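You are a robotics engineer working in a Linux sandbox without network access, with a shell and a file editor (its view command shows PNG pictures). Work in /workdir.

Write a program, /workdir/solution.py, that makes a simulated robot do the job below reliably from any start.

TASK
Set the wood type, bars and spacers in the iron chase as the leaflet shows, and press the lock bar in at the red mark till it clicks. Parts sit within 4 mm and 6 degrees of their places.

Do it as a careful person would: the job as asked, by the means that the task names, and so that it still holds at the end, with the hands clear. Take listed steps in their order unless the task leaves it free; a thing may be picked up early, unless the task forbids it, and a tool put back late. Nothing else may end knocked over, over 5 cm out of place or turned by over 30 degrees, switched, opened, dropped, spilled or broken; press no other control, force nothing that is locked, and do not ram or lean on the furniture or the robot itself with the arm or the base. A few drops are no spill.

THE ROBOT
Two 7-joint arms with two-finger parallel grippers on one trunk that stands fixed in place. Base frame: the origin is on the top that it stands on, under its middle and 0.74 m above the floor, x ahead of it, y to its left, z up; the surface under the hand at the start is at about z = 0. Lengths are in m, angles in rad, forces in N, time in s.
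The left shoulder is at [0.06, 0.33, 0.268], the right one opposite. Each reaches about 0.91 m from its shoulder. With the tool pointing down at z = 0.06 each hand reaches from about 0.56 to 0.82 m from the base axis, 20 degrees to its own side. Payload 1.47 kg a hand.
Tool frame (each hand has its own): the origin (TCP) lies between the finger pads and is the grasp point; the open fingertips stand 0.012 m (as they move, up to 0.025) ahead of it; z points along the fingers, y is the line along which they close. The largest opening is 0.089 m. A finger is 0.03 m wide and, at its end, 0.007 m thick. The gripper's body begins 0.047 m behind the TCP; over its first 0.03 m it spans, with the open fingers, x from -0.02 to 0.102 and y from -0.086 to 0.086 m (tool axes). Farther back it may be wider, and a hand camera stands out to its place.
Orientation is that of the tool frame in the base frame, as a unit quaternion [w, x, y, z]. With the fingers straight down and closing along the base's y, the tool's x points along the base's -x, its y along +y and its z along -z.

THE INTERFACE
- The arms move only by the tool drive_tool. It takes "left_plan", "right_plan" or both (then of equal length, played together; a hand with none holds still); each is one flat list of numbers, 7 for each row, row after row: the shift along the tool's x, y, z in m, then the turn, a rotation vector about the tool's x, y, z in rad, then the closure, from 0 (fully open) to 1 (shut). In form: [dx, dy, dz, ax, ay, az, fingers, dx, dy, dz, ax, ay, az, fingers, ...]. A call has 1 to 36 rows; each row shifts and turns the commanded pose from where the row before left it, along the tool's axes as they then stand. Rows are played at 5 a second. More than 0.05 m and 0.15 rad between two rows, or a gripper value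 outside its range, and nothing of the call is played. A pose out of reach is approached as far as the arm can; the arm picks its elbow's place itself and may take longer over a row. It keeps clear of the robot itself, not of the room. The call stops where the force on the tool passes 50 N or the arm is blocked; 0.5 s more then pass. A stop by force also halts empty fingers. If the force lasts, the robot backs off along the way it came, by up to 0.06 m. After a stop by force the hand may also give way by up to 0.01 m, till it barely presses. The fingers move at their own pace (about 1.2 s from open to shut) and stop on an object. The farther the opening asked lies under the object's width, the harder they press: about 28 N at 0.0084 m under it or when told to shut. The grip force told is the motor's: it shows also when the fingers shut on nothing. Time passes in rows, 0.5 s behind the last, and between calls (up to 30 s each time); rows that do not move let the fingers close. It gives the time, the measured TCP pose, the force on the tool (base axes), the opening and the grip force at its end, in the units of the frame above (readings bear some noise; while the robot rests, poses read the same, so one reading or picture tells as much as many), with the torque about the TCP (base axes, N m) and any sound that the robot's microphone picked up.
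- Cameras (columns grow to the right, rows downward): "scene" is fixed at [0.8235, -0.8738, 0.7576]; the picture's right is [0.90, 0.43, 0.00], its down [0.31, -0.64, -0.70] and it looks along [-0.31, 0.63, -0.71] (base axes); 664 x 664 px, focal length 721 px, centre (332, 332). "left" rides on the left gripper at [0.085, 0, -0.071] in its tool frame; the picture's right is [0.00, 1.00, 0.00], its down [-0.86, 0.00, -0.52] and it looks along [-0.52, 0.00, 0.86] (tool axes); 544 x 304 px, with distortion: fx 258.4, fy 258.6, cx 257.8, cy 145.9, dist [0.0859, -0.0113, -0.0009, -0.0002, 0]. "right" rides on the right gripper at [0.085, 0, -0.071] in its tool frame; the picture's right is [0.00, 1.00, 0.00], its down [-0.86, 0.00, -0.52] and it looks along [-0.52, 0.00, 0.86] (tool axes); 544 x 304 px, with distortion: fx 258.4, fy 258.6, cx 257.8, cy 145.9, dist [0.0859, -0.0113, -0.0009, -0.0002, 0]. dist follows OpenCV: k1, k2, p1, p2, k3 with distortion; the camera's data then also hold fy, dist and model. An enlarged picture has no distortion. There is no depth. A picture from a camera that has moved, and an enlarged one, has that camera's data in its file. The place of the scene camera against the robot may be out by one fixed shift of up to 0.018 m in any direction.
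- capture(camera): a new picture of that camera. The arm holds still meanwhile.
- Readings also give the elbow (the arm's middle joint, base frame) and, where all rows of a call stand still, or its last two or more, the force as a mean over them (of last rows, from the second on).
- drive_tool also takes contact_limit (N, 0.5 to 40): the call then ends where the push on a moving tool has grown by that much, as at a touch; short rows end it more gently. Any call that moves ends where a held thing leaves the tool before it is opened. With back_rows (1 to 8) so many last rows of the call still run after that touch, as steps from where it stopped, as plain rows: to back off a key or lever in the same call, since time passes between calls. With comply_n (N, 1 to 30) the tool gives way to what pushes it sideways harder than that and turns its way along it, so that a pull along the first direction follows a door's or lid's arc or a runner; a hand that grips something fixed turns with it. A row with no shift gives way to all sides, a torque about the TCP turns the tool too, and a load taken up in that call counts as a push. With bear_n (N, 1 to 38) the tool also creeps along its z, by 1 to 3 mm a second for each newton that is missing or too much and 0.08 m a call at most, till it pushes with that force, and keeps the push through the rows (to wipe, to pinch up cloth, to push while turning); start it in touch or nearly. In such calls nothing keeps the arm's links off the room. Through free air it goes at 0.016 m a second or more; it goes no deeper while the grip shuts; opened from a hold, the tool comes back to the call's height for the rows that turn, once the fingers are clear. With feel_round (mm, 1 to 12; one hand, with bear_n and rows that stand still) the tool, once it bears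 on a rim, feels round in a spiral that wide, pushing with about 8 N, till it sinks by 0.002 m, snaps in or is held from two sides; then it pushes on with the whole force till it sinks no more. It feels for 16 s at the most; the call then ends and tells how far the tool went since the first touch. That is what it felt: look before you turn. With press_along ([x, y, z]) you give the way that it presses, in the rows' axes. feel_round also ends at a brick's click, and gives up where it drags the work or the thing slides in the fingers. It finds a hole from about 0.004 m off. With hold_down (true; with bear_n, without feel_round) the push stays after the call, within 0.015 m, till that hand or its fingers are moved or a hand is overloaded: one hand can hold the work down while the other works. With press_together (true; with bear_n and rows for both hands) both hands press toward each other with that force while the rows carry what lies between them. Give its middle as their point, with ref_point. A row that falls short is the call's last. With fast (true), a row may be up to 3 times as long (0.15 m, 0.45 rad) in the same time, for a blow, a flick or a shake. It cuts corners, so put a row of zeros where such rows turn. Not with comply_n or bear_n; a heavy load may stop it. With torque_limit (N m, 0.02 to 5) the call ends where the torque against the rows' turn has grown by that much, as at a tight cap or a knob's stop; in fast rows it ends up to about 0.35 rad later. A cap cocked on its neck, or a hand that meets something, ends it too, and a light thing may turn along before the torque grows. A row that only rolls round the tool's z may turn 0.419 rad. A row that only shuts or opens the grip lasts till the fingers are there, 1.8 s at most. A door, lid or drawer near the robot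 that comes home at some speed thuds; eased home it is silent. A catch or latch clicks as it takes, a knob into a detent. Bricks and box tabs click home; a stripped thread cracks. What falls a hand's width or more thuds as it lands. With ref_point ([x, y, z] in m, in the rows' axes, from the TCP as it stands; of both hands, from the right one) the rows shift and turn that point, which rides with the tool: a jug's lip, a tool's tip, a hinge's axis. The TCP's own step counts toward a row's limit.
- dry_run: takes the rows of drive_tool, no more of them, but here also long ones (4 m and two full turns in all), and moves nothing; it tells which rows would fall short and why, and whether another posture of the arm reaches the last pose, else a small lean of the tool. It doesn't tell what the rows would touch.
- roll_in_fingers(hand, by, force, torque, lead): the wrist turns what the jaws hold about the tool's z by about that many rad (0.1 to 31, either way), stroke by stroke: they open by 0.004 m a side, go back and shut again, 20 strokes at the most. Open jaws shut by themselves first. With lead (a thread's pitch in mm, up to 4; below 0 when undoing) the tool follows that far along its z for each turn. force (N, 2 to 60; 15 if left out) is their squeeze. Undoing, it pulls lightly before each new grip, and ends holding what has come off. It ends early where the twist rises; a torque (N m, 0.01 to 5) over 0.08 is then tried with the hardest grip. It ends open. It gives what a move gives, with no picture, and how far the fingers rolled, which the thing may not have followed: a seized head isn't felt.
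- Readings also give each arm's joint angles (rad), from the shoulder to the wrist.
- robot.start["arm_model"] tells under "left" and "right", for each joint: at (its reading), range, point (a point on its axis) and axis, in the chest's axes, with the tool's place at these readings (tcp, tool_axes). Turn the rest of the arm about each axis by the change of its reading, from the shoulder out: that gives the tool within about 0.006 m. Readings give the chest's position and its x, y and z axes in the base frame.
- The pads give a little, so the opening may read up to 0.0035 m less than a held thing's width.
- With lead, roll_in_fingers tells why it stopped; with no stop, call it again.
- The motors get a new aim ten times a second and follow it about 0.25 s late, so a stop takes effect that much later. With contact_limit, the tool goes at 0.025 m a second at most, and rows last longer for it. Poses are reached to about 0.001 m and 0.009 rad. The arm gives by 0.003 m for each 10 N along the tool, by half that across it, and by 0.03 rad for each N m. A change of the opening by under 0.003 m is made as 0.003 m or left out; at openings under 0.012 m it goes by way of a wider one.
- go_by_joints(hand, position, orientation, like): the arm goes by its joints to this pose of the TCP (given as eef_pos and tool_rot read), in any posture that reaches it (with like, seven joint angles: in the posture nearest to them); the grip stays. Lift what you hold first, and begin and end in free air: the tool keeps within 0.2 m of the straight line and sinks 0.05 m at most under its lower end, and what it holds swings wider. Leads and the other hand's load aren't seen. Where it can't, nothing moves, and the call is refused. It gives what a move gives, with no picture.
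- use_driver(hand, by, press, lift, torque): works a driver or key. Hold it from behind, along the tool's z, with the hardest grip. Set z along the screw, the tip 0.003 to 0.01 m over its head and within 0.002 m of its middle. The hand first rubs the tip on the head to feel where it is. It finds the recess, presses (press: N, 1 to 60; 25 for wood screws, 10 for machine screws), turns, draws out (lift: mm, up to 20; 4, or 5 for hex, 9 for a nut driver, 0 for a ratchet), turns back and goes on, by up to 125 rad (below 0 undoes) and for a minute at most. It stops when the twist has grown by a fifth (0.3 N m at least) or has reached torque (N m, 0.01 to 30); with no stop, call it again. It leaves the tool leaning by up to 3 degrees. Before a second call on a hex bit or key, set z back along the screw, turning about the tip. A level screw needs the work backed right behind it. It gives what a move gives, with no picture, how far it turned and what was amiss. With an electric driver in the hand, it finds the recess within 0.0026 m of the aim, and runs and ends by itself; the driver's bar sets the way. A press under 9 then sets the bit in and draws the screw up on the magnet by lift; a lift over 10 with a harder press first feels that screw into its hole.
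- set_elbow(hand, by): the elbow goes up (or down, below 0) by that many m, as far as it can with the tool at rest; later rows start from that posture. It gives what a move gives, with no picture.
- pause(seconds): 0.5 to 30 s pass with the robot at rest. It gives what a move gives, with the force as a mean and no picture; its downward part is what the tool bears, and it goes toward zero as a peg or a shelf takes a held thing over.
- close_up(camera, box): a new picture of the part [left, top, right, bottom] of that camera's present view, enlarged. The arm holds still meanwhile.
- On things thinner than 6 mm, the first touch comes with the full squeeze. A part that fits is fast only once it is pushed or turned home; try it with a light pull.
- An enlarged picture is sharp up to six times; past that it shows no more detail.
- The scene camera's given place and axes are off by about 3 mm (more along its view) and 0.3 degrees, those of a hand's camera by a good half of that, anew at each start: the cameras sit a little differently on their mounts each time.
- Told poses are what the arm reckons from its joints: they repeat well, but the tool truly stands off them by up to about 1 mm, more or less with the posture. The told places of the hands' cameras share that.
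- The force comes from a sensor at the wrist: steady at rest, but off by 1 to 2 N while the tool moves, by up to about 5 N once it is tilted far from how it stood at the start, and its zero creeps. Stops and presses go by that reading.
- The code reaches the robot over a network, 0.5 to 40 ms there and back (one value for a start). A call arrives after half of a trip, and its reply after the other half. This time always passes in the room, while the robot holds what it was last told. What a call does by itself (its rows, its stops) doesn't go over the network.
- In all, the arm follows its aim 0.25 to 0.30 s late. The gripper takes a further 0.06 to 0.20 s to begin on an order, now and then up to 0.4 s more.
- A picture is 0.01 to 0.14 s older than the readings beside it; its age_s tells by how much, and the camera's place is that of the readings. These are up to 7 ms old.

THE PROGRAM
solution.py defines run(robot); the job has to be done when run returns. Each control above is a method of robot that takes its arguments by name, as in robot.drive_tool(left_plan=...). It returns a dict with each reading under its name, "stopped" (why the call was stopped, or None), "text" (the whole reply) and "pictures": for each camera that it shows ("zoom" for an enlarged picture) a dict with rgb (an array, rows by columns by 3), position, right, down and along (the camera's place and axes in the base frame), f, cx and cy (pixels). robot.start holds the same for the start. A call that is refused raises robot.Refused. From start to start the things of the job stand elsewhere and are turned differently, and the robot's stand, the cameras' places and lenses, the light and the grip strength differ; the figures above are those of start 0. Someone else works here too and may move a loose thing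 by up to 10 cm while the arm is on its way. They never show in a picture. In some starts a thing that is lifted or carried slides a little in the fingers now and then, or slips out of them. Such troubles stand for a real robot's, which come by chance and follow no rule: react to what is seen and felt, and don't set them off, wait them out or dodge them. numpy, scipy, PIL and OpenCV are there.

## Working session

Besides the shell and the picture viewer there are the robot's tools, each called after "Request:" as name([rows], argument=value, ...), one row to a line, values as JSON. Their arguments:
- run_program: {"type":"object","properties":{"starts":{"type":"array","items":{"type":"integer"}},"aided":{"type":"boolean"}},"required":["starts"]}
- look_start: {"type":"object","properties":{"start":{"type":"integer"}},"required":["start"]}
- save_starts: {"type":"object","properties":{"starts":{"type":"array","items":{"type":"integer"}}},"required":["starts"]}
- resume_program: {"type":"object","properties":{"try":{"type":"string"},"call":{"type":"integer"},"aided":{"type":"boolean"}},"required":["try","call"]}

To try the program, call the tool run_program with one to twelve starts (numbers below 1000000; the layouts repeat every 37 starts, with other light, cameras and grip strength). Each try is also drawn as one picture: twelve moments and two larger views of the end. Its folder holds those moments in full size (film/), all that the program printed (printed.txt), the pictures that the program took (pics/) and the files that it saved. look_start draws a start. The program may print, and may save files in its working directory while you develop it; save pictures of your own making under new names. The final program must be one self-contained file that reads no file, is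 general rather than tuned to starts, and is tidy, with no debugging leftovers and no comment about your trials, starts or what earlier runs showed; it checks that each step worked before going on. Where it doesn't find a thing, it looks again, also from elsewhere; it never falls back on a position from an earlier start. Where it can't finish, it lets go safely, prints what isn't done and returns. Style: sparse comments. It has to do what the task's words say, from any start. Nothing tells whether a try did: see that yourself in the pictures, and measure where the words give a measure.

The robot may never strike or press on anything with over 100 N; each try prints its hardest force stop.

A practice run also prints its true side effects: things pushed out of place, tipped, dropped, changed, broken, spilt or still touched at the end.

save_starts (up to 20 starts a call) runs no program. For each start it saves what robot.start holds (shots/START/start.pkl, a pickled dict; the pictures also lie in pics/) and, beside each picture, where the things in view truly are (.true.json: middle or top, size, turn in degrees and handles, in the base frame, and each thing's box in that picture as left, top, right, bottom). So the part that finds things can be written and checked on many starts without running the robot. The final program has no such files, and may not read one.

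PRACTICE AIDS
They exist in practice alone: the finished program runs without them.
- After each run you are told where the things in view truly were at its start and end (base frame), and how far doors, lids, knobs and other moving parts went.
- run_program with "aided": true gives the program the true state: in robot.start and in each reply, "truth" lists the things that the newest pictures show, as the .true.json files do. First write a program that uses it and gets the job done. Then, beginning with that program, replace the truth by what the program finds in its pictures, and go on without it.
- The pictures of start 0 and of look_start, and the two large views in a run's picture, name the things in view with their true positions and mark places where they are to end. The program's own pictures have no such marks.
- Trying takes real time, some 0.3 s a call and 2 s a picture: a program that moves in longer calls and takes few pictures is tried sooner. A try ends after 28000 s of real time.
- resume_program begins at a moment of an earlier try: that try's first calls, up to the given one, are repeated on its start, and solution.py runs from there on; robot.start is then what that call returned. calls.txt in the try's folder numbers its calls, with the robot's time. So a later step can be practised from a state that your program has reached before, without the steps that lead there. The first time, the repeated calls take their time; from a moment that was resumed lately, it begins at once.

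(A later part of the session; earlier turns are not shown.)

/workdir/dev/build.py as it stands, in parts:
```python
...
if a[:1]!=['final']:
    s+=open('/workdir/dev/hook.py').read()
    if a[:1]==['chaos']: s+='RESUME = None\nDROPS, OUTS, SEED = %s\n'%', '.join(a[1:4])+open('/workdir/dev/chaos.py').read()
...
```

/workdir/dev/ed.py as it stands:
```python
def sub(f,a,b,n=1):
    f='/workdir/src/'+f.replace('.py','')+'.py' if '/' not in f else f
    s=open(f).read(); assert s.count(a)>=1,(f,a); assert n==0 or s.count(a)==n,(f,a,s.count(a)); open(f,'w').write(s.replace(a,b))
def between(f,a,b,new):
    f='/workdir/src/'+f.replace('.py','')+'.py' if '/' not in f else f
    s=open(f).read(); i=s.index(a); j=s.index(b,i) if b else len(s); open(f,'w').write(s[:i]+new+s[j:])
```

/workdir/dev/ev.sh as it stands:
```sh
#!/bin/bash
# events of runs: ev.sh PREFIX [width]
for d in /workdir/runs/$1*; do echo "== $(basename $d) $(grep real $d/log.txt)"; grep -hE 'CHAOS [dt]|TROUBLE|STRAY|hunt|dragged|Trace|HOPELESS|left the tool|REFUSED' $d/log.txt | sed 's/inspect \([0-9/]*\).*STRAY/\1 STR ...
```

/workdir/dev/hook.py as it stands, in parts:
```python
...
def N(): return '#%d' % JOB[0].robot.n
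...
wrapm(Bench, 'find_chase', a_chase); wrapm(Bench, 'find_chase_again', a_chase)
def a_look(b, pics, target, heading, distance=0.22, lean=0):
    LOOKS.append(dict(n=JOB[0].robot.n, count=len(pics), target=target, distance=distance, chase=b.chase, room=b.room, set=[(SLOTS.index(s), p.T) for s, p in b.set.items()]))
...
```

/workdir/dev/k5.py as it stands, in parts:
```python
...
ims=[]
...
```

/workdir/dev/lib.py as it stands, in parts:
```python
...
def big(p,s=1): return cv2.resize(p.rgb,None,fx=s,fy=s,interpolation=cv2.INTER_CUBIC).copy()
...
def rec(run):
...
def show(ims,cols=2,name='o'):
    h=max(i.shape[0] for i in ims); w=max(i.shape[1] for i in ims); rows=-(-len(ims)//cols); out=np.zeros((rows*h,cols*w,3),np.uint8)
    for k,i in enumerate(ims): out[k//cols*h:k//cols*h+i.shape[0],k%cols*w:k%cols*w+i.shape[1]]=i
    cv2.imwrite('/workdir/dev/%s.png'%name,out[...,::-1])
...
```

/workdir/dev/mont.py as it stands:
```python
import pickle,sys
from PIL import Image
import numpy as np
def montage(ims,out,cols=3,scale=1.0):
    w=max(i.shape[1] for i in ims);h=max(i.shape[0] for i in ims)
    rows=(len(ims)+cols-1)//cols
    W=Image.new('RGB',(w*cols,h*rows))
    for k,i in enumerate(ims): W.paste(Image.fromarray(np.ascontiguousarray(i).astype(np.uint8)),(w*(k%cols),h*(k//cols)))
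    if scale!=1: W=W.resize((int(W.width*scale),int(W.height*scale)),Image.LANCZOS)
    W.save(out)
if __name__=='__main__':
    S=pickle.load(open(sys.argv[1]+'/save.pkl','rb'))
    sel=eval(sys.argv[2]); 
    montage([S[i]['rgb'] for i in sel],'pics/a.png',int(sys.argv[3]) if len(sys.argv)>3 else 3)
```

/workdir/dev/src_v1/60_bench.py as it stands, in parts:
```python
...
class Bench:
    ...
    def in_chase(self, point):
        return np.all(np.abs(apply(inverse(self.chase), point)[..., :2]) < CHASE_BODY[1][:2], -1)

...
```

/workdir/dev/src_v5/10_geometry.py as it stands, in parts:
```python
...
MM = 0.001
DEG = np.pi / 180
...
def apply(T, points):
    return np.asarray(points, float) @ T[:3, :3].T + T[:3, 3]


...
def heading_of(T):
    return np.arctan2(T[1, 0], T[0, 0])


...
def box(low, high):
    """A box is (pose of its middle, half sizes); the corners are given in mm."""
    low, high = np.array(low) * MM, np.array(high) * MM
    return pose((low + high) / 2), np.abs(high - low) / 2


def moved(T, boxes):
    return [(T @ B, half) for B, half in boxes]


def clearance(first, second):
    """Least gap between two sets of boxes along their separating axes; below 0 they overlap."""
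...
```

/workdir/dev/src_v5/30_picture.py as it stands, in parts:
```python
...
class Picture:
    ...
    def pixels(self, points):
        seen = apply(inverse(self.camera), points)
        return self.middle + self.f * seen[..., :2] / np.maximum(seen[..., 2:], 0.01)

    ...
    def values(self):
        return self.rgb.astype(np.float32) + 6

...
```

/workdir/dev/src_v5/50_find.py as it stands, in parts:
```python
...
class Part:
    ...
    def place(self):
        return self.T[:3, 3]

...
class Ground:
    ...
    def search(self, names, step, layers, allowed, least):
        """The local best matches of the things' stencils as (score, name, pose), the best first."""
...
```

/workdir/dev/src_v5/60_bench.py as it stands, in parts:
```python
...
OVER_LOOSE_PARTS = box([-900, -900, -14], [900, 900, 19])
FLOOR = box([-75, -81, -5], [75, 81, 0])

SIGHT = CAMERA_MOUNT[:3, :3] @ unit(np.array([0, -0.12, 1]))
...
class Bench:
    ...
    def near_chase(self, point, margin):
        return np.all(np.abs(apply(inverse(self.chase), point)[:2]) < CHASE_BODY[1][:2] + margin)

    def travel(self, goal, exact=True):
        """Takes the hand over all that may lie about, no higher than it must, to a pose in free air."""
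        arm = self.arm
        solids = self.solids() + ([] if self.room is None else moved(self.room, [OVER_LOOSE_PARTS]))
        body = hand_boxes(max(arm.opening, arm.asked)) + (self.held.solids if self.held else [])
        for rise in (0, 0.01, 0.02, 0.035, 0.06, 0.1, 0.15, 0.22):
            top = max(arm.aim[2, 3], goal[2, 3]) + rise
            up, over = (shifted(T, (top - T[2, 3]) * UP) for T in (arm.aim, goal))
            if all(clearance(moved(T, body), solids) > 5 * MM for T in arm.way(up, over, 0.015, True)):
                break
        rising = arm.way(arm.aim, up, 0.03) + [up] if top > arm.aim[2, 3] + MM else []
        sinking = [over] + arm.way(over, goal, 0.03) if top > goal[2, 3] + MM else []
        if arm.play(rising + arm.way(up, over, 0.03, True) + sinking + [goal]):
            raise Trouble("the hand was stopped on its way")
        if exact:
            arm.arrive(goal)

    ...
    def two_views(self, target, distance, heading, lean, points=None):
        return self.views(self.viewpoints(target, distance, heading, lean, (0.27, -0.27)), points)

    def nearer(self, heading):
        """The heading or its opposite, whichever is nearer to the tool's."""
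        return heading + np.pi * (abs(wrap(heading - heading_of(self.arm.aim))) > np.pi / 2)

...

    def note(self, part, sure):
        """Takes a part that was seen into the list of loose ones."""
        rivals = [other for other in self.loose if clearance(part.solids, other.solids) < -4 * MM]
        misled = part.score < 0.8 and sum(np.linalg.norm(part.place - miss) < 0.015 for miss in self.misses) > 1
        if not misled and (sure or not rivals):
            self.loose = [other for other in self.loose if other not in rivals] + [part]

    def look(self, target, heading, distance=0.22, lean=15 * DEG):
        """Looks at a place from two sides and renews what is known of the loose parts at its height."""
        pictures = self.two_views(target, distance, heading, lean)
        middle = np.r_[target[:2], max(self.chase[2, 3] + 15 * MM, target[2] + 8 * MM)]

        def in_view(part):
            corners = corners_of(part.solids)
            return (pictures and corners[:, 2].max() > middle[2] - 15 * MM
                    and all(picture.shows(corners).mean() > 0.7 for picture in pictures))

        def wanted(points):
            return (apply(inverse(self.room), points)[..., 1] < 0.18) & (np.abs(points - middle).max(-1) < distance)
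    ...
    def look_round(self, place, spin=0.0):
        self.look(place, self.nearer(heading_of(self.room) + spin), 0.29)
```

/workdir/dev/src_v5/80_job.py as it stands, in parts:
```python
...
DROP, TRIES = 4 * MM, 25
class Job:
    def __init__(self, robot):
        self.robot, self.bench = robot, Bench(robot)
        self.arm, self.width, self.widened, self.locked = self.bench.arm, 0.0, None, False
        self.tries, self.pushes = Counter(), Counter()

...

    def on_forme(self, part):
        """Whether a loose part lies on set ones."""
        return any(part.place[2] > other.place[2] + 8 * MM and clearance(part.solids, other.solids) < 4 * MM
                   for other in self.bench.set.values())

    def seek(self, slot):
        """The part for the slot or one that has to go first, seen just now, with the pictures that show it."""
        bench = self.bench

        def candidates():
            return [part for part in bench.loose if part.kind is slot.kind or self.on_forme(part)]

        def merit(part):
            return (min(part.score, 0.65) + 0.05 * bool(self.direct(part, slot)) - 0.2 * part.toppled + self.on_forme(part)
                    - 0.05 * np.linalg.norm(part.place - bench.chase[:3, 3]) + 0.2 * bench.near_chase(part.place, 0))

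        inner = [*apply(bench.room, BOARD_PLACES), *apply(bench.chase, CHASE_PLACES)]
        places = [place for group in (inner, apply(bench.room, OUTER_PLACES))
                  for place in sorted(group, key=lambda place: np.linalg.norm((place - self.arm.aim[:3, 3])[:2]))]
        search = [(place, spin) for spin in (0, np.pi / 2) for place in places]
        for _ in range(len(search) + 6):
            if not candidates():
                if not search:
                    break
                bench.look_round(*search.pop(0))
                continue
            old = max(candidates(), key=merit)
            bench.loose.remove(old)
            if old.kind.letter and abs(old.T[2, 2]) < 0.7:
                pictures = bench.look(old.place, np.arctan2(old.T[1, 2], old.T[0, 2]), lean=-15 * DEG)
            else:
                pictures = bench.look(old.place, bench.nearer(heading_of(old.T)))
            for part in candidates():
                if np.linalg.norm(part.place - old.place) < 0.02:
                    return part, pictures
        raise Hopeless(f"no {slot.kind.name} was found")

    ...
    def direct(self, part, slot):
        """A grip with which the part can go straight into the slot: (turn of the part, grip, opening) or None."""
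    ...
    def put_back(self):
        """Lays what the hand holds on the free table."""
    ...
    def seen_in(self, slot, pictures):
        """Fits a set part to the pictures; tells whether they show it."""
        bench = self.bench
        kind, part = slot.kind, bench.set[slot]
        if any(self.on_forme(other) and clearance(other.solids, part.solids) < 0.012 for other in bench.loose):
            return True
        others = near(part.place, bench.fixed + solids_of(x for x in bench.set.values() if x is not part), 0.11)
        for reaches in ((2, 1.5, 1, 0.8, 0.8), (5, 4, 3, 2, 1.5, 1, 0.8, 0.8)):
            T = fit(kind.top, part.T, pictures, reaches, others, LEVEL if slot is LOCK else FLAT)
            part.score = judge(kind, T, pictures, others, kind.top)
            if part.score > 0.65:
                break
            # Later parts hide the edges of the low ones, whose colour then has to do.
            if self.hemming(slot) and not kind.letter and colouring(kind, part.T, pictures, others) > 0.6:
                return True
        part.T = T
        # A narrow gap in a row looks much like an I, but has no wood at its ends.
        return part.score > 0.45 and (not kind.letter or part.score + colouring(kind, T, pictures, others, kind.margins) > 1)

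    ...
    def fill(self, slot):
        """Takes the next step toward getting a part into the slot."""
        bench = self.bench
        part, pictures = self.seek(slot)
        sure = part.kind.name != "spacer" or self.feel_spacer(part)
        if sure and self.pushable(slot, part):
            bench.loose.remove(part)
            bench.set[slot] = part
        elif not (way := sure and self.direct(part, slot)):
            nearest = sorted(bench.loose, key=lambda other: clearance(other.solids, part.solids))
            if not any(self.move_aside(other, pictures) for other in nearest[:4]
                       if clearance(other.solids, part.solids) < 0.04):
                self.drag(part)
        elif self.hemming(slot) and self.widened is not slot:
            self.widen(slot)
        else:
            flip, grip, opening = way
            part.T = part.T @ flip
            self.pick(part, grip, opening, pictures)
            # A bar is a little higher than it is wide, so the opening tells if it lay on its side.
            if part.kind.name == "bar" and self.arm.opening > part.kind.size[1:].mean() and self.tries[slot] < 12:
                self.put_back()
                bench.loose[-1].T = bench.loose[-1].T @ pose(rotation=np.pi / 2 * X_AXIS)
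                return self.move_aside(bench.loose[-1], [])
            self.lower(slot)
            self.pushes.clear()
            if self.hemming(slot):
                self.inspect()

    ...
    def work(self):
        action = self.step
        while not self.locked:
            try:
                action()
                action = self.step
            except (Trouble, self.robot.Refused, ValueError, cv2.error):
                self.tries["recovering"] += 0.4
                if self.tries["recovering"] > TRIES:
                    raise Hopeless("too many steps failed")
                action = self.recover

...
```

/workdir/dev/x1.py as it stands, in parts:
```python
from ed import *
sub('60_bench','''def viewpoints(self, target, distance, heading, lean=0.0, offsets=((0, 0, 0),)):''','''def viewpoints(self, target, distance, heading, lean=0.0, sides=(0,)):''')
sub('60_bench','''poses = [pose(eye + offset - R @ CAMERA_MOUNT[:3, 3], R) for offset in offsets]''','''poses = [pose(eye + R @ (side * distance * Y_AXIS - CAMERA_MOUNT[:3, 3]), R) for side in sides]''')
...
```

```bash
cd /workdir/dev; python3 - <<'E'
from ed import *
sub('60_bench','''FLOOR = box([-75, -81, -5], [75, 81, 0])
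''','''FLOOR, OVER_CHASE = box([-75, -81, -5], [75, 81, 0]), box([-85, -91, 0], [85, 91, 80])
''')
sub('60_bench','''    def look(self, target, heading, distance=0.22, lean=15 * DEG):
        """Looks at a place from two sides and renews what is known of the loose parts at its height."""
        pictures = self.two_views(target, distance, heading, lean)
''','''    def look(self, target, headings, distance=0.22, lean=15 * DEG):
        """Looks at a place from several sides and renews what is known of the loose parts at its height."""
        pictures = [picture for heading in headings for picture in self.two_views(target, distance, heading, lean)]
''')
sub('60_bench','''        misled = part.score < 0.8 and sum(np.linalg.norm(part.place - miss) < 0.015 for miss in self.misses) > 1
''','''        misled = part.score < 0.8 and self.misses_at(part.place) > 1
''')
sub('60_bench','''    def note(self, part, sure):''','''    def misses_at(self, place):
        return sum(np.linalg.norm(place - miss) < 0.015 for miss in self.misses)

    def note(self, part, sure):''')
sub('60_bench','''        self.look(place, self.nearer(heading_of(self.room) + spin), 0.29)
''','''        self.look(place, [self.nearer(heading_of(self.room) + spin)], 0.29)

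    def look_closely(self, part):
        """Looks at a loose part anew; at one that has tumbled or was missed before, from four sides."""
        heading, lean, misses = self.nearer(heading_of(part.T)), 15 * DEG, self.misses_at(part.place)
        if part.kind.letter and abs(part.T[2, 2]) < 0.7:
            heading, lean = np.arctan2(part.T[1, 2], part.T[0, 2]), -15 * DEG
        spins = [0] if part.flat and not part.toppled and not misses else [45 * misses - 90, 45 * misses]
        self.loose.remove(part)
        return self.look(part.place, heading + np.array(spins) * DEG, lean=lean)
''')
sub('80_job','''            return [part for part in bench.loose if part.kind is slot.kind or self.on_forme(part)]

        def merit(part):
            return (min(part.score, 0.65) + 0.05 * bool(self.direct(part, slot)) - 0.2 * part.toppled + self.on_forme(part)
                    - 0.05 * np.linalg.norm(part.place - bench.chase[:3, 3]) + 0.2 * bench.near_chase(part.place, 0))
''','''            return [part for part in bench.loose if part.kind is slot.kind or bench.in_chase(part)]

        def merit(part):
            urgency = bench.in_chase(part) + bench.on_forme(part) + 0.5 * (part.kind is slot.kind)
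            return (urgency + min(part.score, 0.65) + 0.05 * bool(self.direct(part, slot)) - 0.2 * part.toppled
                    - 0.05 * np.linalg.norm(part.place - bench.chase[:3, 3]))
''')
between('80_job','''    def on_forme(self, part):''','''    def seek(''','')
sub('80_job','self.on_forme(other)','bench.on_forme(other)')
sub('60_bench','''    def travel(self''','''    def in_chase(self, part):
        return clearance(part.solids, moved(self.chase, [OVER_CHASE])) < 0

    def on_forme(self, part):
        """Whether a loose part lies on set ones."""
        return any(part.place[2] > other.place[2] + 8 * MM and clearance(part.solids, other.solids) < 4 * MM
                   for other in self.set.values())

    def travel(self''')
between('80_job','''                bench.look_round(*search.pop(0))''','''            for part in candidates():''','''                if len(search) == len(places):
                    bench.misses.clear()
                bench.look_round(*search.pop(0))
                continue
            old = max(candidates(), key=merit)
            pictures = bench.look_closely(old)
''')
sub('80_job','''            self.put_back()
        else:
            bench.held = None
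            bench.look_round(np.r_[where[:2], bench.chase[2, 3]])
''','''            self.put_back()
        bench.held = None
        bench.look_round(np.r_[where[:2], bench.chase[2, 3]], self.failures % 2 * np.pi / 2)
''')
sub('80_job','''                self.tries["recovering"] += 0.4
                if self.tries["recovering"] > TRIES:
''','''                self.failures += 1
                if self.failures > 2.5 * TRIES:
''')
sub('80_job','self.tries, self.pushes = Counter(), Counter()','self.tries, self.pushes, self.failures = Counter(), Counter(), 0')
sub('/workdir/dev/hook.py','def a_look(b, pics, target, heading, distance=0.22, lean=0)','def a_look(b, pics, target, headings, distance=0.22, lean=0)')
E
sed -n '/def seek/,/def touch_top/p' ../src/80_job.py; grep -n "\.look(" ../src/*.py; python3 build.py chaos 7 0 2
```

```text
    def seek(self, slot):
        """The part for the slot or one that has to go first, seen just now, with the pictures that show it."""
        bench = self.bench

        def candidates():
            return [part for part in bench.loose if part.kind is slot.kind or bench.in_chase(part)]

        def merit(part):
            urgency = bench.in_chase(part) + bench.on_forme(part) + 0.5 * (part.kind is slot.kind)
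            return (urgency + min(part.score, 0.65) + 0.05 * bool(self.direct(part, slot)) - 0.2 * part.toppled
                    - 0.05 * np.linalg.norm(part.place - bench.chase[:3, 3]))

        inner = [*apply(bench.room, BOARD_PLACES), *apply(bench.chase, CHASE_PLACES)]
        places = [place for group in (inner, apply(bench.room, OUTER_PLACES))
                  for place in sorted(group, key=lambda place: np.linalg.norm((place - self.arm.aim[:3, 3])[:2]))]
        search = [(place, spin) for spin in (0, np.pi / 2) for place in places]
        for _ in range(len(search) + 6):
            if not candidates():
                if not search:
                    break
                if len(search) == len(places):
                    bench.misses.clear()
                bench.look_round(*search.pop(0))
                continue
            old = max(candidates(), key=merit)
            pictures = bench.look_closely(old)
            for part in candidates():
                if np.linalg.norm(part.place - old.place) < 0.02:
                    return part, pictures
        raise Hopeless(f"no {slot.kind.name} was found")

    def touch_top(self, part):
../src/60_bench.py:232:        self.look(place, [self.nearer(heading_of(self.room) + spin)], 0.29)
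../src/60_bench.py:241:        return self.look(part.place, heading + np.array(spins) * DEG, lean=lean)
2044 lines
```

Request:
run_program(starts=[39,53,42,45,48,50], aided=true)

```text
start 39: the program ran to its end; ended at 948 s after 459 calls; force stops 0; side effects: none; picture: runs/028_start39/film.png
truly, at the start (base frame, m): furniture bar middle [0.331, -0.249, 0.018], turned -45.0 degrees; blank spacer middle [0.673, -0.409, 0.018], turned -22.0 degrees; poster letter o middle [0.822, -0.552, 0.021], turned 51.0 degrees; poster letter p middle [0.437, -0.289, 0.021], turned 120.0 degrees; poster letter e middle [0.349, -0.045, 0.021], turned 17.0 degrees; poster letter n middle [0.79, -0.59, 0.021], turned -123.0 degrees; blank spacer middle [0.703, -0.525, 0.018], turned -39.0 degrees; furniture bar middle [0.663, -0.564, 0.018], turned 128.0 degrees; poster letter s middle [0.483, -0.196, 0.021], turned -47.0 degrees; poster letter t middle [0.655, -0.477, 0.021], turned -45.0 degrees; poster letter u middle [0.312, -0.101, 0.021], turned 97.0 degrees; poster letter d middle [0.771, -0.485, 0.021], turned -67.0 degrees; poster letter i middle [0.31, -0.182, 0.021], turned 47.0 degrees; poster letter o middle [0.394, -0.223, 0.021], turned 29.0 degrees; furniture bar middle [0.295, -0.285, 0.018], turned -45.0 degrees; lock bar middle [0.62, -0.61, 0.02], turned -45.0 degrees
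truly, at the end (base frame, m): blank spacer middle [0.504, -0.31, 0.023], turned -45.0 degrees; poster letter o middle [0.822, -0.552, 0.021], turned 52.0 degrees; poster letter p middle [0.557, -0.364, 0.026], turned -45.0 degrees; poster letter e middle [0.539, -0.346, 0.026], turned -45.0 degrees; poster letter n middle [0.522, -0.328, 0.026], turned 135.0 degrees; blank spacer middle [0.622, -0.452, 0.032], turned -130.0 degrees; furniture bar middle [0.571, -0.334, 0.023], turned 135.0 degrees; poster letter s middle [0.483, -0.196, 0.021], turned -47.0 degrees; poster letter t middle [0.655, -0.477, 0.021], turned -45.0 degrees; poster letter u middle [0.312, -0.101, 0.021], turned 97.0 degrees; poster letter d middle [0.771, -0.485, 0.021], turned -67.0 degrees; poster letter o middle [0.576, -0.383, 0.026], turned -45.0 degrees; furniture bar middle [0.295, -0.285, 0.018], turned -45.0 degrees; lock bar middle [0.62, -0.61, 0.02], turned -45.0 degrees; paint jar lid middle [0.321, 0.46, 0.16], turned 69.0 degrees; paint jar lid middle [0.217, 0.402, 0.16], turned 69.0 degrees
Stopped: no spacer was found.
Not done: the spacer (part 7) is not in its place; the bar (part 8) is not in its place; the O (part 9) is not in its place; the I (part 10) is not in its place; the D (part 11) is not in its place; the U (part 12) is not in its place; the T (part 13) is not in its place; the S (part 14) is not in its place; the bar (part 15) is not in its place; the lock (part 16) is not in its place; the lock bar has not clicked.

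start 53: the program ran to its end; ended at 1313 s after 758 calls; force stops 0; side effects: none; picture: runs/028_start53/film.png
truly, at the start (base frame, m): furniture bar middle [0.296, -0.214, 0.018], turned -45.0 degrees; blank spacer middle [0.663, -0.363, 0.018], turned -136.0 degrees; poster letter o middle [0.827, -0.493, 0.021], turned -58.0 degrees; poster letter p middle [0.404, -0.231, 0.021], turned -99.0 degrees; poster letter e middle [0.351, -0.064, 0.021], turned -47.0 degrees; poster letter n middle [0.775, -0.56, 0.021], turned -17.0 degrees; blank spacer middle [0.668, -0.489, 0.018], turned -39.0 degrees; furniture bar middle [0.621, -0.539, 0.018], turned -45.0 degrees; poster letter s middle [0.47, -0.182, 0.021], turned 116.0 degrees; poster letter t middle [0.592, -0.439, 0.021], turned -110.0 degrees; poster letter d middle [0.717, -0.443, 0.021], turned 159.0 degrees; poster letter o middle [0.357, -0.177, 0.021], turned -101.0 degrees; furniture bar middle [0.257, -0.285, 0.018], turned -60.0 degrees; lock bar middle [0.585, -0.575, 0.02], turned -45.0 degrees; iron chase middle [0.484, -0.35, 0.019], turned -45.0 degrees; titanium white pail handle middle [0.482, 0.28, 0.105], turned to 126.0 degrees (shut -126.0, open 126.0)
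truly, at the end (base frame, m): furniture bar middle [0.492, -0.342, 0.023], turned 135.0 degrees; blank spacer middle [0.469, -0.275, 0.023], turned 135.0 degrees; poster letter o middle [0.428, -0.321, 0.026], turned 135.0 degrees; poster letter p middle [0.522, -0.329, 0.026], turned -45.0 degrees; poster letter e middle [0.504, -0.31, 0.026], turned -45.0 degrees; poster letter n middle [0.486, -0.292, 0.026], turned -45.0 degrees; blank spacer middle [0.558, -0.365, 0.023], turned 135.0 degrees; furniture bar middle [0.536, -0.299, 0.023], turned -45.0 degrees; poster letter s middle [0.513, -0.406, 0.026], turned -45.0 degrees; poster letter t middle [0.495, -0.388, 0.026], turned -45.0 degrees; poster letter u middle [0.476, -0.37, 0.026], turned -45.0 degrees; poster letter d middle [0.457, -0.35, 0.026], turned -45.0 degrees; poster letter i middle [0.442, -0.335, 0.026], turned -45.0 degrees; poster letter o middle [0.541, -0.348, 0.026], turned -45.0 degrees; furniture bar middle [0.449, -0.385, 0.023], turned -45.0 degrees; lock bar middle [0.435, -0.4, 0.025], turned -45.0 degrees
truly, parts that move: titanium white pail handle turns from -126 (shut) to 126 (open) degrees: 126 at the start, 126 to 126 on the way, 126 at the end
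The forme is set and the lock bar has clicked.

start 42: the program ran to its end; ended at 1497 s after 840 calls; force stops 0; side effects: none; picture: runs/028_start42/film.png
truly, at the start (base frame, m): furniture bar middle [0.331, -0.178, 0.018], turned -45.0 degrees; blank spacer middle [0.709, -0.351, 0.018], turned -47.0 degrees; poster letter o middle [0.818, -0.496, 0.021], turned -49.0 degrees; poster letter p middle [0.429, -0.169, 0.021], turned 161.0 degrees; poster letter e middle [0.374, -0.056, 0.021], turned 117.0 degrees; poster letter n middle [0.788, -0.592, 0.021], turned -80.0 degrees; blank spacer middle [0.706, -0.475, 0.018], turned -19.0 degrees; furniture bar middle [0.656, -0.503, 0.018], turned -45.0 degrees; poster letter s middle [0.485, -0.099, 0.021], turned 142.0 degrees; poster letter t middle [0.655, -0.406, 0.021], turned -45.0 degrees; poster letter u middle [0.435, -0.077, 0.021], turned -41.0 degrees; poster letter d middle [0.757, -0.4, 0.021], turned -42.0 degrees; poster letter o middle [0.38, -0.132, 0.021], turned -45.0 degrees; furniture bar middle [0.257, -0.216, 0.018], turned -38.0 degrees; lock bar middle [0.599, -0.552, 0.02], turned 102.0 degrees; iron chase middle [0.52, -0.315, 0.019], turned -45.0 degrees
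truly, at the end (base frame, m): furniture bar middle [0.484, -0.35, 0.023], turned -45.0 degrees; blank spacer middle [0.504, -0.24, 0.023], turned 135.0 degrees; poster letter o middle [0.463, -0.285, 0.026], turned -45.0 degrees; poster letter p middle [0.557, -0.293, 0.026], turned -45.0 degrees; poster letter e middle [0.539, -0.275, 0.026], turned -45.0 degrees; poster letter n middle [0.521, -0.257, 0.026], turned -45.0 degrees; blank spacer middle [0.593, -0.329, 0.023], turned -45.0 degrees; furniture bar middle [0.571, -0.263, 0.023], turned -45.0 degrees; poster letter s middle [0.548, -0.37, 0.026], turned -45.0 degrees; poster letter t middle [0.529, -0.352, 0.026], turned -45.0 degrees; poster letter u middle [0.511, -0.333, 0.026], turned -45.0 degrees; poster letter d middle [0.492, -0.314, 0.026], turned -45.0 degrees; poster letter i middle [0.477, -0.3, 0.026], turned -45.0 degrees; poster letter o middle [0.576, -0.312, 0.026], turned 135.0 degrees; furniture bar middle [0.528, -0.307, 0.023], turned -45.0 degrees; lock bar middle [0.47, -0.364, 0.025], turned 135.0 degrees
The forme is set and the lock bar has clicked.

start 45: the program ran to its end; ended at 1505 s after 841 calls; force stops 0; side effects: none; picture: runs/028_start45/film.png
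truly, at the start (base frame, m): furniture bar middle [0.331, -0.178, 0.018], turned -45.0 degrees; blank spacer middle [0.711, -0.324, 0.018], turned -133.0 degrees; poster letter o middle [0.892, -0.466, 0.019], turned 109.0 degrees; poster letter p middle [0.462, -0.191, 0.021], turned 149.0 degrees; poster letter e middle [0.385, -0.054, 0.021], turned 127.0 degrees; poster letter n middle [0.852, -0.546, 0.019], turned 88.0 degrees; blank spacer middle [0.701, -0.474, 0.018], turned -35.0 degrees; furniture bar middle [0.656, -0.503, 0.018], turned -45.0 degrees; poster letter s middle [0.534, -0.153, 0.021], turned 41.0 degrees; poster letter t middle [0.651, -0.383, 0.021], turned -98.0 degrees; poster letter u middle [0.449, -0.124, 0.021], turned -145.0 degrees; poster letter d middle [0.757, -0.4, 0.021], turned -42.0 degrees; poster letter i middle [0.31, -0.081, 0.021], turned 52.0 degrees; poster letter o middle [0.38, -0.132, 0.021], turned -45.0 degrees; furniture bar middle [0.295, -0.214, 0.018], turned -45.0 degrees; lock bar middle [0.661, -0.63, 0.02], turned -64.0 degrees
truly, at the end (base frame, m): furniture bar middle [0.528, -0.307, 0.023], turned 135.0 degrees; blank spacer middle [0.504, -0.24, 0.023], turned -45.0 degrees; poster letter o middle [0.463, -0.285, 0.026], turned 135.0 degrees; poster letter p middle [0.557, -0.293, 0.026], turned -45.0 degrees; poster letter e middle [0.539, -0.275, 0.026], turned -45.0 degrees; poster letter n middle [0.521, -0.257, 0.026], turned 135.0 degrees; blank spacer middle [0.595, -0.33, 0.023], turned -45.0 degrees; furniture bar middle [0.571, -0.264, 0.023], turned -45.0 degrees; poster letter s middle [0.548, -0.37, 0.026], turned -45.0 degrees; poster letter t middle [0.529, -0.351, 0.026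], turned -45.0 degrees; poster letter u middle [0.511, -0.333, 0.026], turned -45.0 degrees; poster letter d middle [0.492, -0.314, 0.026], turned -45.0 degrees; poster letter i middle [0.477, -0.299, 0.026], turned -45.0 degrees; poster letter o middle [0.576, -0.312, 0.026], turned 135.0 degrees; furniture bar middle [0.484, -0.35, 0.023], turned 135.0 degrees; lock bar middle [0.47, -0.364, 0.025], turned -45.0 degrees
The forme is set and the lock bar has clicked.

start 48: the program ran to its end; ended at 1541 s after 867 calls; force stops 0; side effects: none; picture: runs/028_start48/film.png
truly, at the start (base frame, m): furniture bar middle [0.331, -0.249, 0.018], turned -45.0 degrees; blank spacer middle [0.676, -0.393, 0.018], turned -48.0 degrees; poster letter o middle [0.853, -0.573, 0.021], turned 61.0 degrees; poster letter p middle [0.429, -0.25, 0.021], turned -45.0 degrees; poster letter e middle [0.375, -0.077, 0.021], turned 144.0 degrees; poster letter n middle [0.767, -0.616, 0.021], turned -76.0 degrees; blank spacer middle [0.716, -0.527, 0.018], turned -83.0 degrees; furniture bar middle [0.656, -0.574, 0.018], turned -45.0 degrees; poster letter s middle [0.483, -0.196, 0.021], turned -47.0 degrees; poster letter t middle [0.643, -0.491, 0.021], turned 88.0 degrees; poster letter u middle [0.4, -0.162, 0.021], turned -147.0 degrees; poster letter d middle [0.744, -0.458, 0.021], turned 176.0 degrees; poster letter i middle [0.32, -0.111, 0.021], turned 80.0 degrees; poster letter o middle [0.368, -0.216, 0.021], turned 172.0 degrees; furniture bar middle [0.311, -0.337, 0.018], turned 167.0 degrees; lock bar middle [0.653, -0.643, 0.02], turned -45.0 degrees
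truly, at the end (base frame, m): furniture bar middle [0.485, -0.421, 0.023], turned -45.0 degrees; blank spacer middle [0.504, -0.311, 0.023], turned -45.0 degrees; poster letter o middle [0.464, -0.356, 0.026], turned 135.0 degrees; poster letter p middle [0.557, -0.363, 0.026], turned -45.0 degrees; poster letter e middle [0.539, -0.346, 0.026], turned -45.0 degrees; poster letter n middle [0.521, -0.328, 0.026], turned -45.0 degrees; blank spacer middle [0.593, -0.4, 0.023], turned -45.0 degrees; furniture bar middle [0.528, -0.377, 0.023], turned -45.0 degrees; poster letter s middle [0.548, -0.441, 0.026], turned -45.0 degrees; poster letter t middle [0.53, -0.423, 0.026], turned -45.0 degrees; poster letter u middle [0.512, -0.404, 0.026], turned -45.0 degrees; poster letter d middle [0.493, -0.385, 0.026], turned -45.0 degrees; poster letter i middle [0.478, -0.371, 0.026], turned 135.0 degrees; poster letter o middle [0.576, -0.382, 0.026], turned 135.0 degrees; furniture bar middle [0.571, -0.334, 0.023], turned 135.0 degrees; lock bar middle [0.47, -0.435, 0.025], turned -45.0 degrees
The forme is set and the lock bar has clicked.

start 50: the program ran to its end; ended at 1291 s after 751 calls; force stops 0; side effects: none; picture: runs/028_start50/film.png
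truly, at the start (base frame, m): furniture bar middle [0.331, -0.178, 0.018], turned -45.0 degrees; blank spacer middle [0.711, -0.33, 0.018], turned -103.0 degrees; poster letter o middle [0.86, -0.46, 0.021], turned -26.0 degrees; poster letter p middle [0.461, -0.19, 0.021], turned 135.0 degrees; poster letter e middle [0.414, -0.045, 0.021], turned -85.0 degrees; poster letter n middle [0.834, -0.525, 0.021], turned 37.0 degrees; blank spacer middle [0.704, -0.437, 0.018], turned 83.0 degrees; furniture bar middle [0.656, -0.503, 0.018], turned -45.0 degrees; poster letter s middle [0.453, -0.1, 0.021], turned 125.0 degrees; poster letter t middle [0.655, -0.406, 0.021], turned -45.0 degrees; poster letter u middle [0.262, -0.089, 0.021], turned 149.0 degrees; poster letter d middle [0.76, -0.387, 0.021], turned -141.0 degrees; poster letter i middle [0.327, -0.111, 0.021], turned 123.0 degrees; poster letter o middle [0.38, -0.132, 0.021], turned -45.0 degrees; furniture bar middle [0.295, -0.214, 0.018], turned -45.0 degrees; lock bar middle [0.62, -0.54, 0.02], turned -45.0 degrees
truly, at the end (base frame, m): furniture bar middle [0.571, -0.263, 0.023], turned -45.0 degrees; blank spacer middle [0.504, -0.24, 0.023], turned -45.0 degrees; poster letter o middle [0.463, -0.285, 0.026], turned -45.0 degrees; poster letter p middle [0.557, -0.292, 0.026], turned -45.0 degrees; poster letter e middle [0.539, -0.275, 0.026], turned -45.0 degrees; poster letter n middle [0.521, -0.257, 0.026], turned 135.0 degrees; blank spacer middle [0.593, -0.328, 0.023], turned 135.0 degrees; furniture bar middle [0.528, -0.307, 0.023], turned -45.0 degrees; poster letter s middle [0.548, -0.37, 0.026], turned -45.0 degrees; poster letter t middle [0.53, -0.351, 0.026], turned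 -45.0 degrees; poster letter u middle [0.511, -0.333, 0.026], turned -45.0 degrees; poster letter d middle [0.492, -0.314, 0.026], turned -45.0 degrees; poster letter i middle [0.478, -0.3, 0.026], turned 135.0 degrees; poster letter o middle [0.576, -0.311, 0.026], turned 135.0 degrees; furniture bar middle [0.485, -0.35, 0.023], turned 135.0 degrees; lock bar middle [0.47, -0.364, 0.025], turned -45.0 degrees
The forme is set and the lock bar has clicked.
```

```bash
cd /workdir/dev; ./ev.sh 028 100 | grep -vE 'CHAOS|stopped on its way'; grep -v '^      #' ../runs/028_start39/log.txt | sed -n '/SLOT 6/,$p' | cut -c1-150 | head -30
```

```text
== 028_start39 real 1014 s
 #130 hunt N 8.0s N(44,-156,-0 t90 0.57) [0.2 0.7 0.8] yaw -6 tilt 90
 #143 hunt N 9.5s N(44,-155,-0 t90 0.77) [0.1 0.2 0.8] yaw -7 tilt 90
 #207 hunt I 2.0s I(-292,-6,6 t0 0.61) [-0.1 1.2 0.8] yaw 0 tilt 0
 #234 hunt I 4.1s I(-293,-5,6 t0 0.80) [ 1.3 -0.2 0.8] yaw 0 tilt 0
 #357 hunt spacer 3.5s spacer(119,26,17 t90 0.79) [ 0.6 -0.3 0.8] yaw -3 tilt 90
 #420 hunt spacer 4.0s spacer(118,25,17 t90 0.75) [ 1.2 -0.1 0.8] yaw -2 tilt 90
 #437 hunt I 3.7s I(-292,-6,6 t0 0.54) [0.2 1. 0.8] yaw 0 tilt 0
 #450 hunt I 2.1s I(-291,-6,6 t0 0.66) [-0.8 1.3 0.8] yaw 2 tilt 0
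HOPELESS no spacer was found Trace
== 028_start42 real 1524 s
 #75 touch_top TROUBLE the spacer is no longer where it was
 #243 hunt P 6.3s P(-26,34,35 t0 0.58) [ 0. -0.1 0.2] yaw 1 tilt 0
 #313 hunt I 3.8s I(-286,1,7 t0 0.62) [1.8 0. 0.3] yaw 1 tilt 0
 #353 hunt I 4.2s I(-286,1,7 t0 0.76) [1.2 0.1 0.3] yaw -1 tilt 0
 #421 hunt T 2.9s T(160,32,6 t180 0.86) [ 0.1 -0.1 0.3] yaw 1 tilt 0
 #589 hunt U 2.9s U(17,-23,13 t90 0.47) [ 0.5 -1.1 -0.7] yaw -18 tilt 90
 #601 hunt U 10.1s U(17,-24,13 t90 0.60) [-0.3 -1. -0.7] yaw -23 tilt 90
 #606 dragged U(35,-41,13 t90 0.60)
 #614 hunt U 9.8s U(33,-41,13 t90 0.60) [-0.1 -0.6 -0.7] yaw -45 tilt 90
 #755 lower TROUBLE the lock met something in the chase
 #788 lower TROUBLE the lock met something in the chase
== 028_start45 real 1476 s
 REFUSED go_by_joints it found no way there; nothing moved
 #230 hunt P 3.0s P(-103,26,18 t36 0.75) [-0.1 -0.1 -0.9] yaw -1 tilt 35
 #600 hunt S 5.1s S(-20,72,32 t18 0.69) [-1.1 0.7 -0.5] yaw -1 tilt 17
 #684 hunt S 8.1s S(-32,107,19 t44 0.74) [ 0.1 0.2 -1.5] yaw -0 tilt 42
 #692 hunt S 4.5s S(-32,107,19 t44 0.77) [ 0.5 0.2 -1.6] yaw 1 tilt 42
 #719 hunt S 3.1s S(62,-31,18 t42 0.65) [-0.5 0.1 -1.5] yaw 2 tilt 40
 #732 hunt S 8.8s S(62,-32,19 t42 0.78) [-0.5 0.5 -1.9] yaw 0 tilt 40
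== 028_start48 real 1570 s
 #167 pick TROUBLE the E is no longer where it was
 #189 hunt E 8.6s E(-100,40,19 t43 0.70) [-0.7 -0.6 -1.1] yaw -0 tilt 41
 #202 hunt E 4.8s E(-100,38,19 t42 0.78) [-0.3 0.6 -1.2] yaw 1 tilt 41
 #276 hunt P 2.7s P(-149,18,7 t180 0.72) [-0.5 0.2 0.4] yaw -0 tilt 180
 #284 hunt P 5.8s P(-149,18,7 t180 0.85) [-0.5 -0.1 0.4] yaw -0 tilt 180
 #302 hunt P 6.3s P(-50,-245,-1 t90 0.76) [ 0.4 0.6 -0.5] yaw -4 tilt 90
 #388 drive row 11 (right hand): the held thing left the tool [0.2, -0.1, 0.9]
 #410 hunt O 7.5s O(10,5,24 t45 0.74) [ 0.5 -0.4 -1.2] yaw -0 tilt 44
 #422 hunt O 14.3s O(10,5,23 t45 0.75) [ 0.5 -0.1 -0.6] yaw -0 tilt 44
 #606 hunt I 3.8s I(-108,-17,2 t90 0.70) [ 1.2 0.6 -0.1] yaw -3 tilt 90
 #618 hunt I 8.0s I(-107,-18,2 t90 0.62) [ 0.3 0.8 -0.1] yaw -51 tilt 90
 #825 drive row 5 (right hand): the held thing left the tool [0.1, -0.1, 0.5]
 #825 pick TROUBLE the lock slipped from the fingers
== 028_start50 real 1289 s
 #89 hunt spacer 3.3s spacer(-24,41,18 t22 0.94) [ 0.3 -0.9 -0.7] yaw -1 tilt 22
 #101 hunt spacer 6.7s spacer(-24,41,18 t22 0.90) [ 0.1 -1. -0.8] yaw -0 tilt 22
 #167 hunt T 3.4s T(160,31,6 t0 0.70) [ 0.5 -0.7 0.4] yaw 1 tilt 0
 #307 hunt P 3.1s P(-102,37,19 t41 0.72) [-0.1 -0.5 -0.8] yaw -1 tilt 39
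== 028_start53 real 1334 s
 #163 hunt U 8.1s U(-417,48,-1 t90 0.82) [ 2.2 -0.3 -0.7] yaw -29 tilt 90
 #269 hunt O 6.9s O(40,-4,13 t90 0.56) [-0.2 -0.1 -0.8] yaw -40 tilt 90
 #281 hunt O 15.3s O(40,-4,13 t90 0.71) [-0.4 -0.1 -0.8] yaw -17 tilt 90
 #375 hunt spacer 4.5s spacer(81,27,22 t0 0.85) [-0.6 0. 0.1] yaw -0 tilt 0
 #527 hunt U 6.2s U(-416,49,-1 t90 0.65) [ 1.3 -0.8 -0.7] yaw 57 tilt 90
 #586 hunt U 9.0s U(-415,48,-1 t90 0.74) [ 0.6 -0.5 -0.7] yaw 24 tilt 90
#290 t=515 SLOT 6 spacer(228,31,4 t0 0.82) loose 10 TRUE-EST [ 0.5 -0.2  0.8] yaw 0 tilt 0
   #293 touched spacer -0.3 TRUE-EST [ 0.5 -0.2  0.8] yaw 0 tilt 0
   #300 picked spacer open 63 width 45.0 read 44.7 lean 0 TRUE-EST [0.3 0.1 0.8] yaw -0 tilt 0
   CHAOS drop spacer row 1 at [180.7  30.6  64.8]
   #302 lower TROUBLE the hand was stopped on its way
#307 round [180.7  30.5   0.1] 10 bar(-230,-88,3 t0 0.83) bar(-230,-38,4 t0 0.87) U(-349,54,7 t0 0.80) I(-292,-6,7 t0 0.83) S(-160,108,7 t0 0.84) lock
#307 recovered
#311 t=558 SLOT 6 spacer(228,32,4 t0 0.83) loose 10 TRUE-EST [ 0.1 -0.2  0.8] yaw -0 tilt 0
   #314 touched spacer -0.5 TRUE-EST [ 0.1 -0.2  0.8] yaw -0 tilt 0
   #322 picked spacer open 63 width 45.0 read 44.7 lean 0 TRUE-EST [ 0.3 -0.1  0.8] yaw -0 tilt 0
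   CHAOS drop spacer row 15 at [129.5  29.3  64.7]
   #324 lower TROUBLE the hand was stopped on its way
#329 round [129.5  29.3   0.1] 9 bar(-230,-88,3 t0 0.83) bar(-230,-38,4 t0 0.87) U(-349,54,7 t0 0.80) I(-292,-6,7 t0 0.83) S(-160,108,7 t0 0.84) O(333
   #333 inspect 6/6 O(-0.8,0.9,-0.3|0.93) TRUE-EST [ 0.4 -0.8  0.7] yaw 0 tilt 0 
#333 recovered
#337 round [-0.5  0.1 30.1] 9 bar(-230,-88,3 t0 0.83) bar(-230,-38,4 t0 0.87) U(-349,54,7 t0 0.80) I(-292,-6,7 t0 0.83) S(-160,108,7 t0 0.84) O(333,96
#341 round [-0.5  0.1  0.1] 9 bar(-230,-88,3 t0 0.83) bar(-230,-38,4 t0 0.87) U(-349,54,7 t0 0.80) I(-292,-6,7 t0 0.83) S(-160,108,7 t0 0.84) O(333,96
#345 round [-170.   15.    0.] 9 bar(-230,-88,3 t0 0.83) bar(-230,-38,4 t0 0.87) U(-349,54,7 t0 0.80) O(333,96,7 t0 0.81) lock(230,-88,6 t0 0.74) D(24
#349 round [170.  15.   0.] 9 bar(-230,-88,3 t0 0.83) bar(-230,-38,4 t0 0.87) U(-349,54,7 t0 0.80) O(333,96,7 t0 0.81) S(-160,108,7 t0 0.81) I(-292,-5
#353 round [-320.   15.    0.] 9 bar(-230,-88,3 t0 0.83) bar(-230,-38,4 t0 0.87) O(333,96,7 t0 0.81) S(-160,108,7 t0 0.81) lock(230,-88,6 t0 0.79) D(2
   #357 hunt spacer 3.5s spacer(119,26,17 t90 0.79) TRUE-EST [ 0.6 -0.3  0.8] yaw -3 tilt 90
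#357 round [320.  15.   0.] 10 bar(-230,-88,3 t0 0.83) bar(-230,-38,4 t0 0.87) S(-160,108,7 t0 0.81) lock(230,-88,6 t0 0.79) T(160,31,7 t0 0.82) U(-34
#369 round [-100. -200.    0.] 9 bar(-230,-88,3 t0 0.83) bar(-230,-38,4 t0 0.87) S(-160,108,7 t0 0.81) lock(230,-88,6 t0 0.79) U(-348,54,7 t0 0.77) I(
#374 round [-300.  170.    0.] 9 bar(-230,-88,3 t0 0.83) bar(-230,-38,4 t0 0.87) S(-160,108,7 t0 0.81) lock(230,-88,6 t0 0.79) I(-291,-5,7 t0 0.71) D(
#378 round [-270. -130.    0.] 9 S(-160,108,7 t0 0.81) lock(230,-88,6 t0 0.79) I(-291,-5,7 t0 0.71) D(248,108,7 t0 0.71) O(332,97,7 t0 0.71) T(160,31,
#383 round [ 100. -200.    0.] 9 S(-160,108,7 t0 0.81) I(-291,-5,7 t0 0.71) D(248,108,7 t0 0.71) O(332,97,7 t0 0.71) T(160,31,7 t0 0.84) U(-348,53,7 t
#388 round [-450.   30.    0.] 9 S(-160,108,7 t0 0.81) I(-291,-5,7 t0 0.71) D(248,108,7 t0 0.71) O(332,97,7 t0 0.71) T(160,31,7 t0 0.84) U(-348,53,7 t
#392 round [ 300. -170.    0.] 9 S(-160,108,7 t0 0.81) I(-291,-5,7 t0 0.71) D(248,108,7 t0 0.71) O(332,97,7 t0 0.71) T(160,31,7 t0 0.84) U(-348,53,7 t
#396 round [430.  -0.   0.] 9 S(-160,108,7 t0 0.81) I(-291,-5,7 t0 0.71) D(248,108,7 t0 0.71) T(160,31,7 t0 0.84) U(-348,53,7 t0 0.79) bar(-229,-88,3 
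#400 round [-0.5  0.1 30.1] 9 S(-160,108,7 t0 0.81) I(-291,-5,7 t0 0.71) D(248,108,7 t0 0.71) T(160,31,7 t0 0.84) U(-348,53,7 t0 0.79) bar(-229,-88,3 
```

```bash
cd /workdir/runs/028_start39; ls . film | tr '\n' ' '
```

```text
.: calls.txt film film.png log.txt pics printed.txt rec.pkl solution.py  film: 00_0s.png 01_48s.png 02_72s.png 03_109s.png 04_159s.png 05_205s.png 06_302s.png 07_378s.png 08_529s.png 09_735s.png 10_822s.png 11_948s.png 
```

```bash
cd /workdir/dev; cat > v1.py <<'E'
# crops round a point: v1.py RUN x y z(mm room) N...
from lib import *
R,P,S,D=rec(sys.argv[1]); C=S[min(S)]['room']; c=apply(C,np.array(sys.argv[2:5],float)*MM); ims=[]
for n in map(int,sys.argv[5:]):
    p=P[max(i for i in P if i<=n)]; q=p.pixels(c); s=2.5; im=big(p,s)
    x,y=int(np.clip(q[0]*s-150,0,im.shape[1]-300)),int(np.clip(q[1]*s-130,0,im.shape[0]-260)); im=im[y:y+260,x:x+300].copy(); cv2.putText(im,str(n),(3,14),0,0.5,(255,0,0),1); ims.append(im)
show(ims,4)
E
python3 v1.py 028_start39 119 26 17 329 327 349 347 357 359 363 365; sed -i 's/b.look(L\[.target.\],0,L/b.look(L["target"],[0],L/; s/print(.      seed.*; return r/print("      seed",np.round(apply(inverse(b.room),s.point)*1e3),[round(s.merit_of(x)) for x in r]); return r/' k5.py; python3 k5.py 028_start39 329 329 spacer | cut -c1-200; python3 v1.py 028_start39 119 26 17 329 327 349 347 357 359 363 365
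```

```text
look 329 [130.  29.   0.]
      seed [ 84. -71.  13.] []
      seed [-82. -71.  13.] []
      seed [168.  29.  18.] []
    hunt spacer 3.5s None
   odd [] wanting ['spacer']
```

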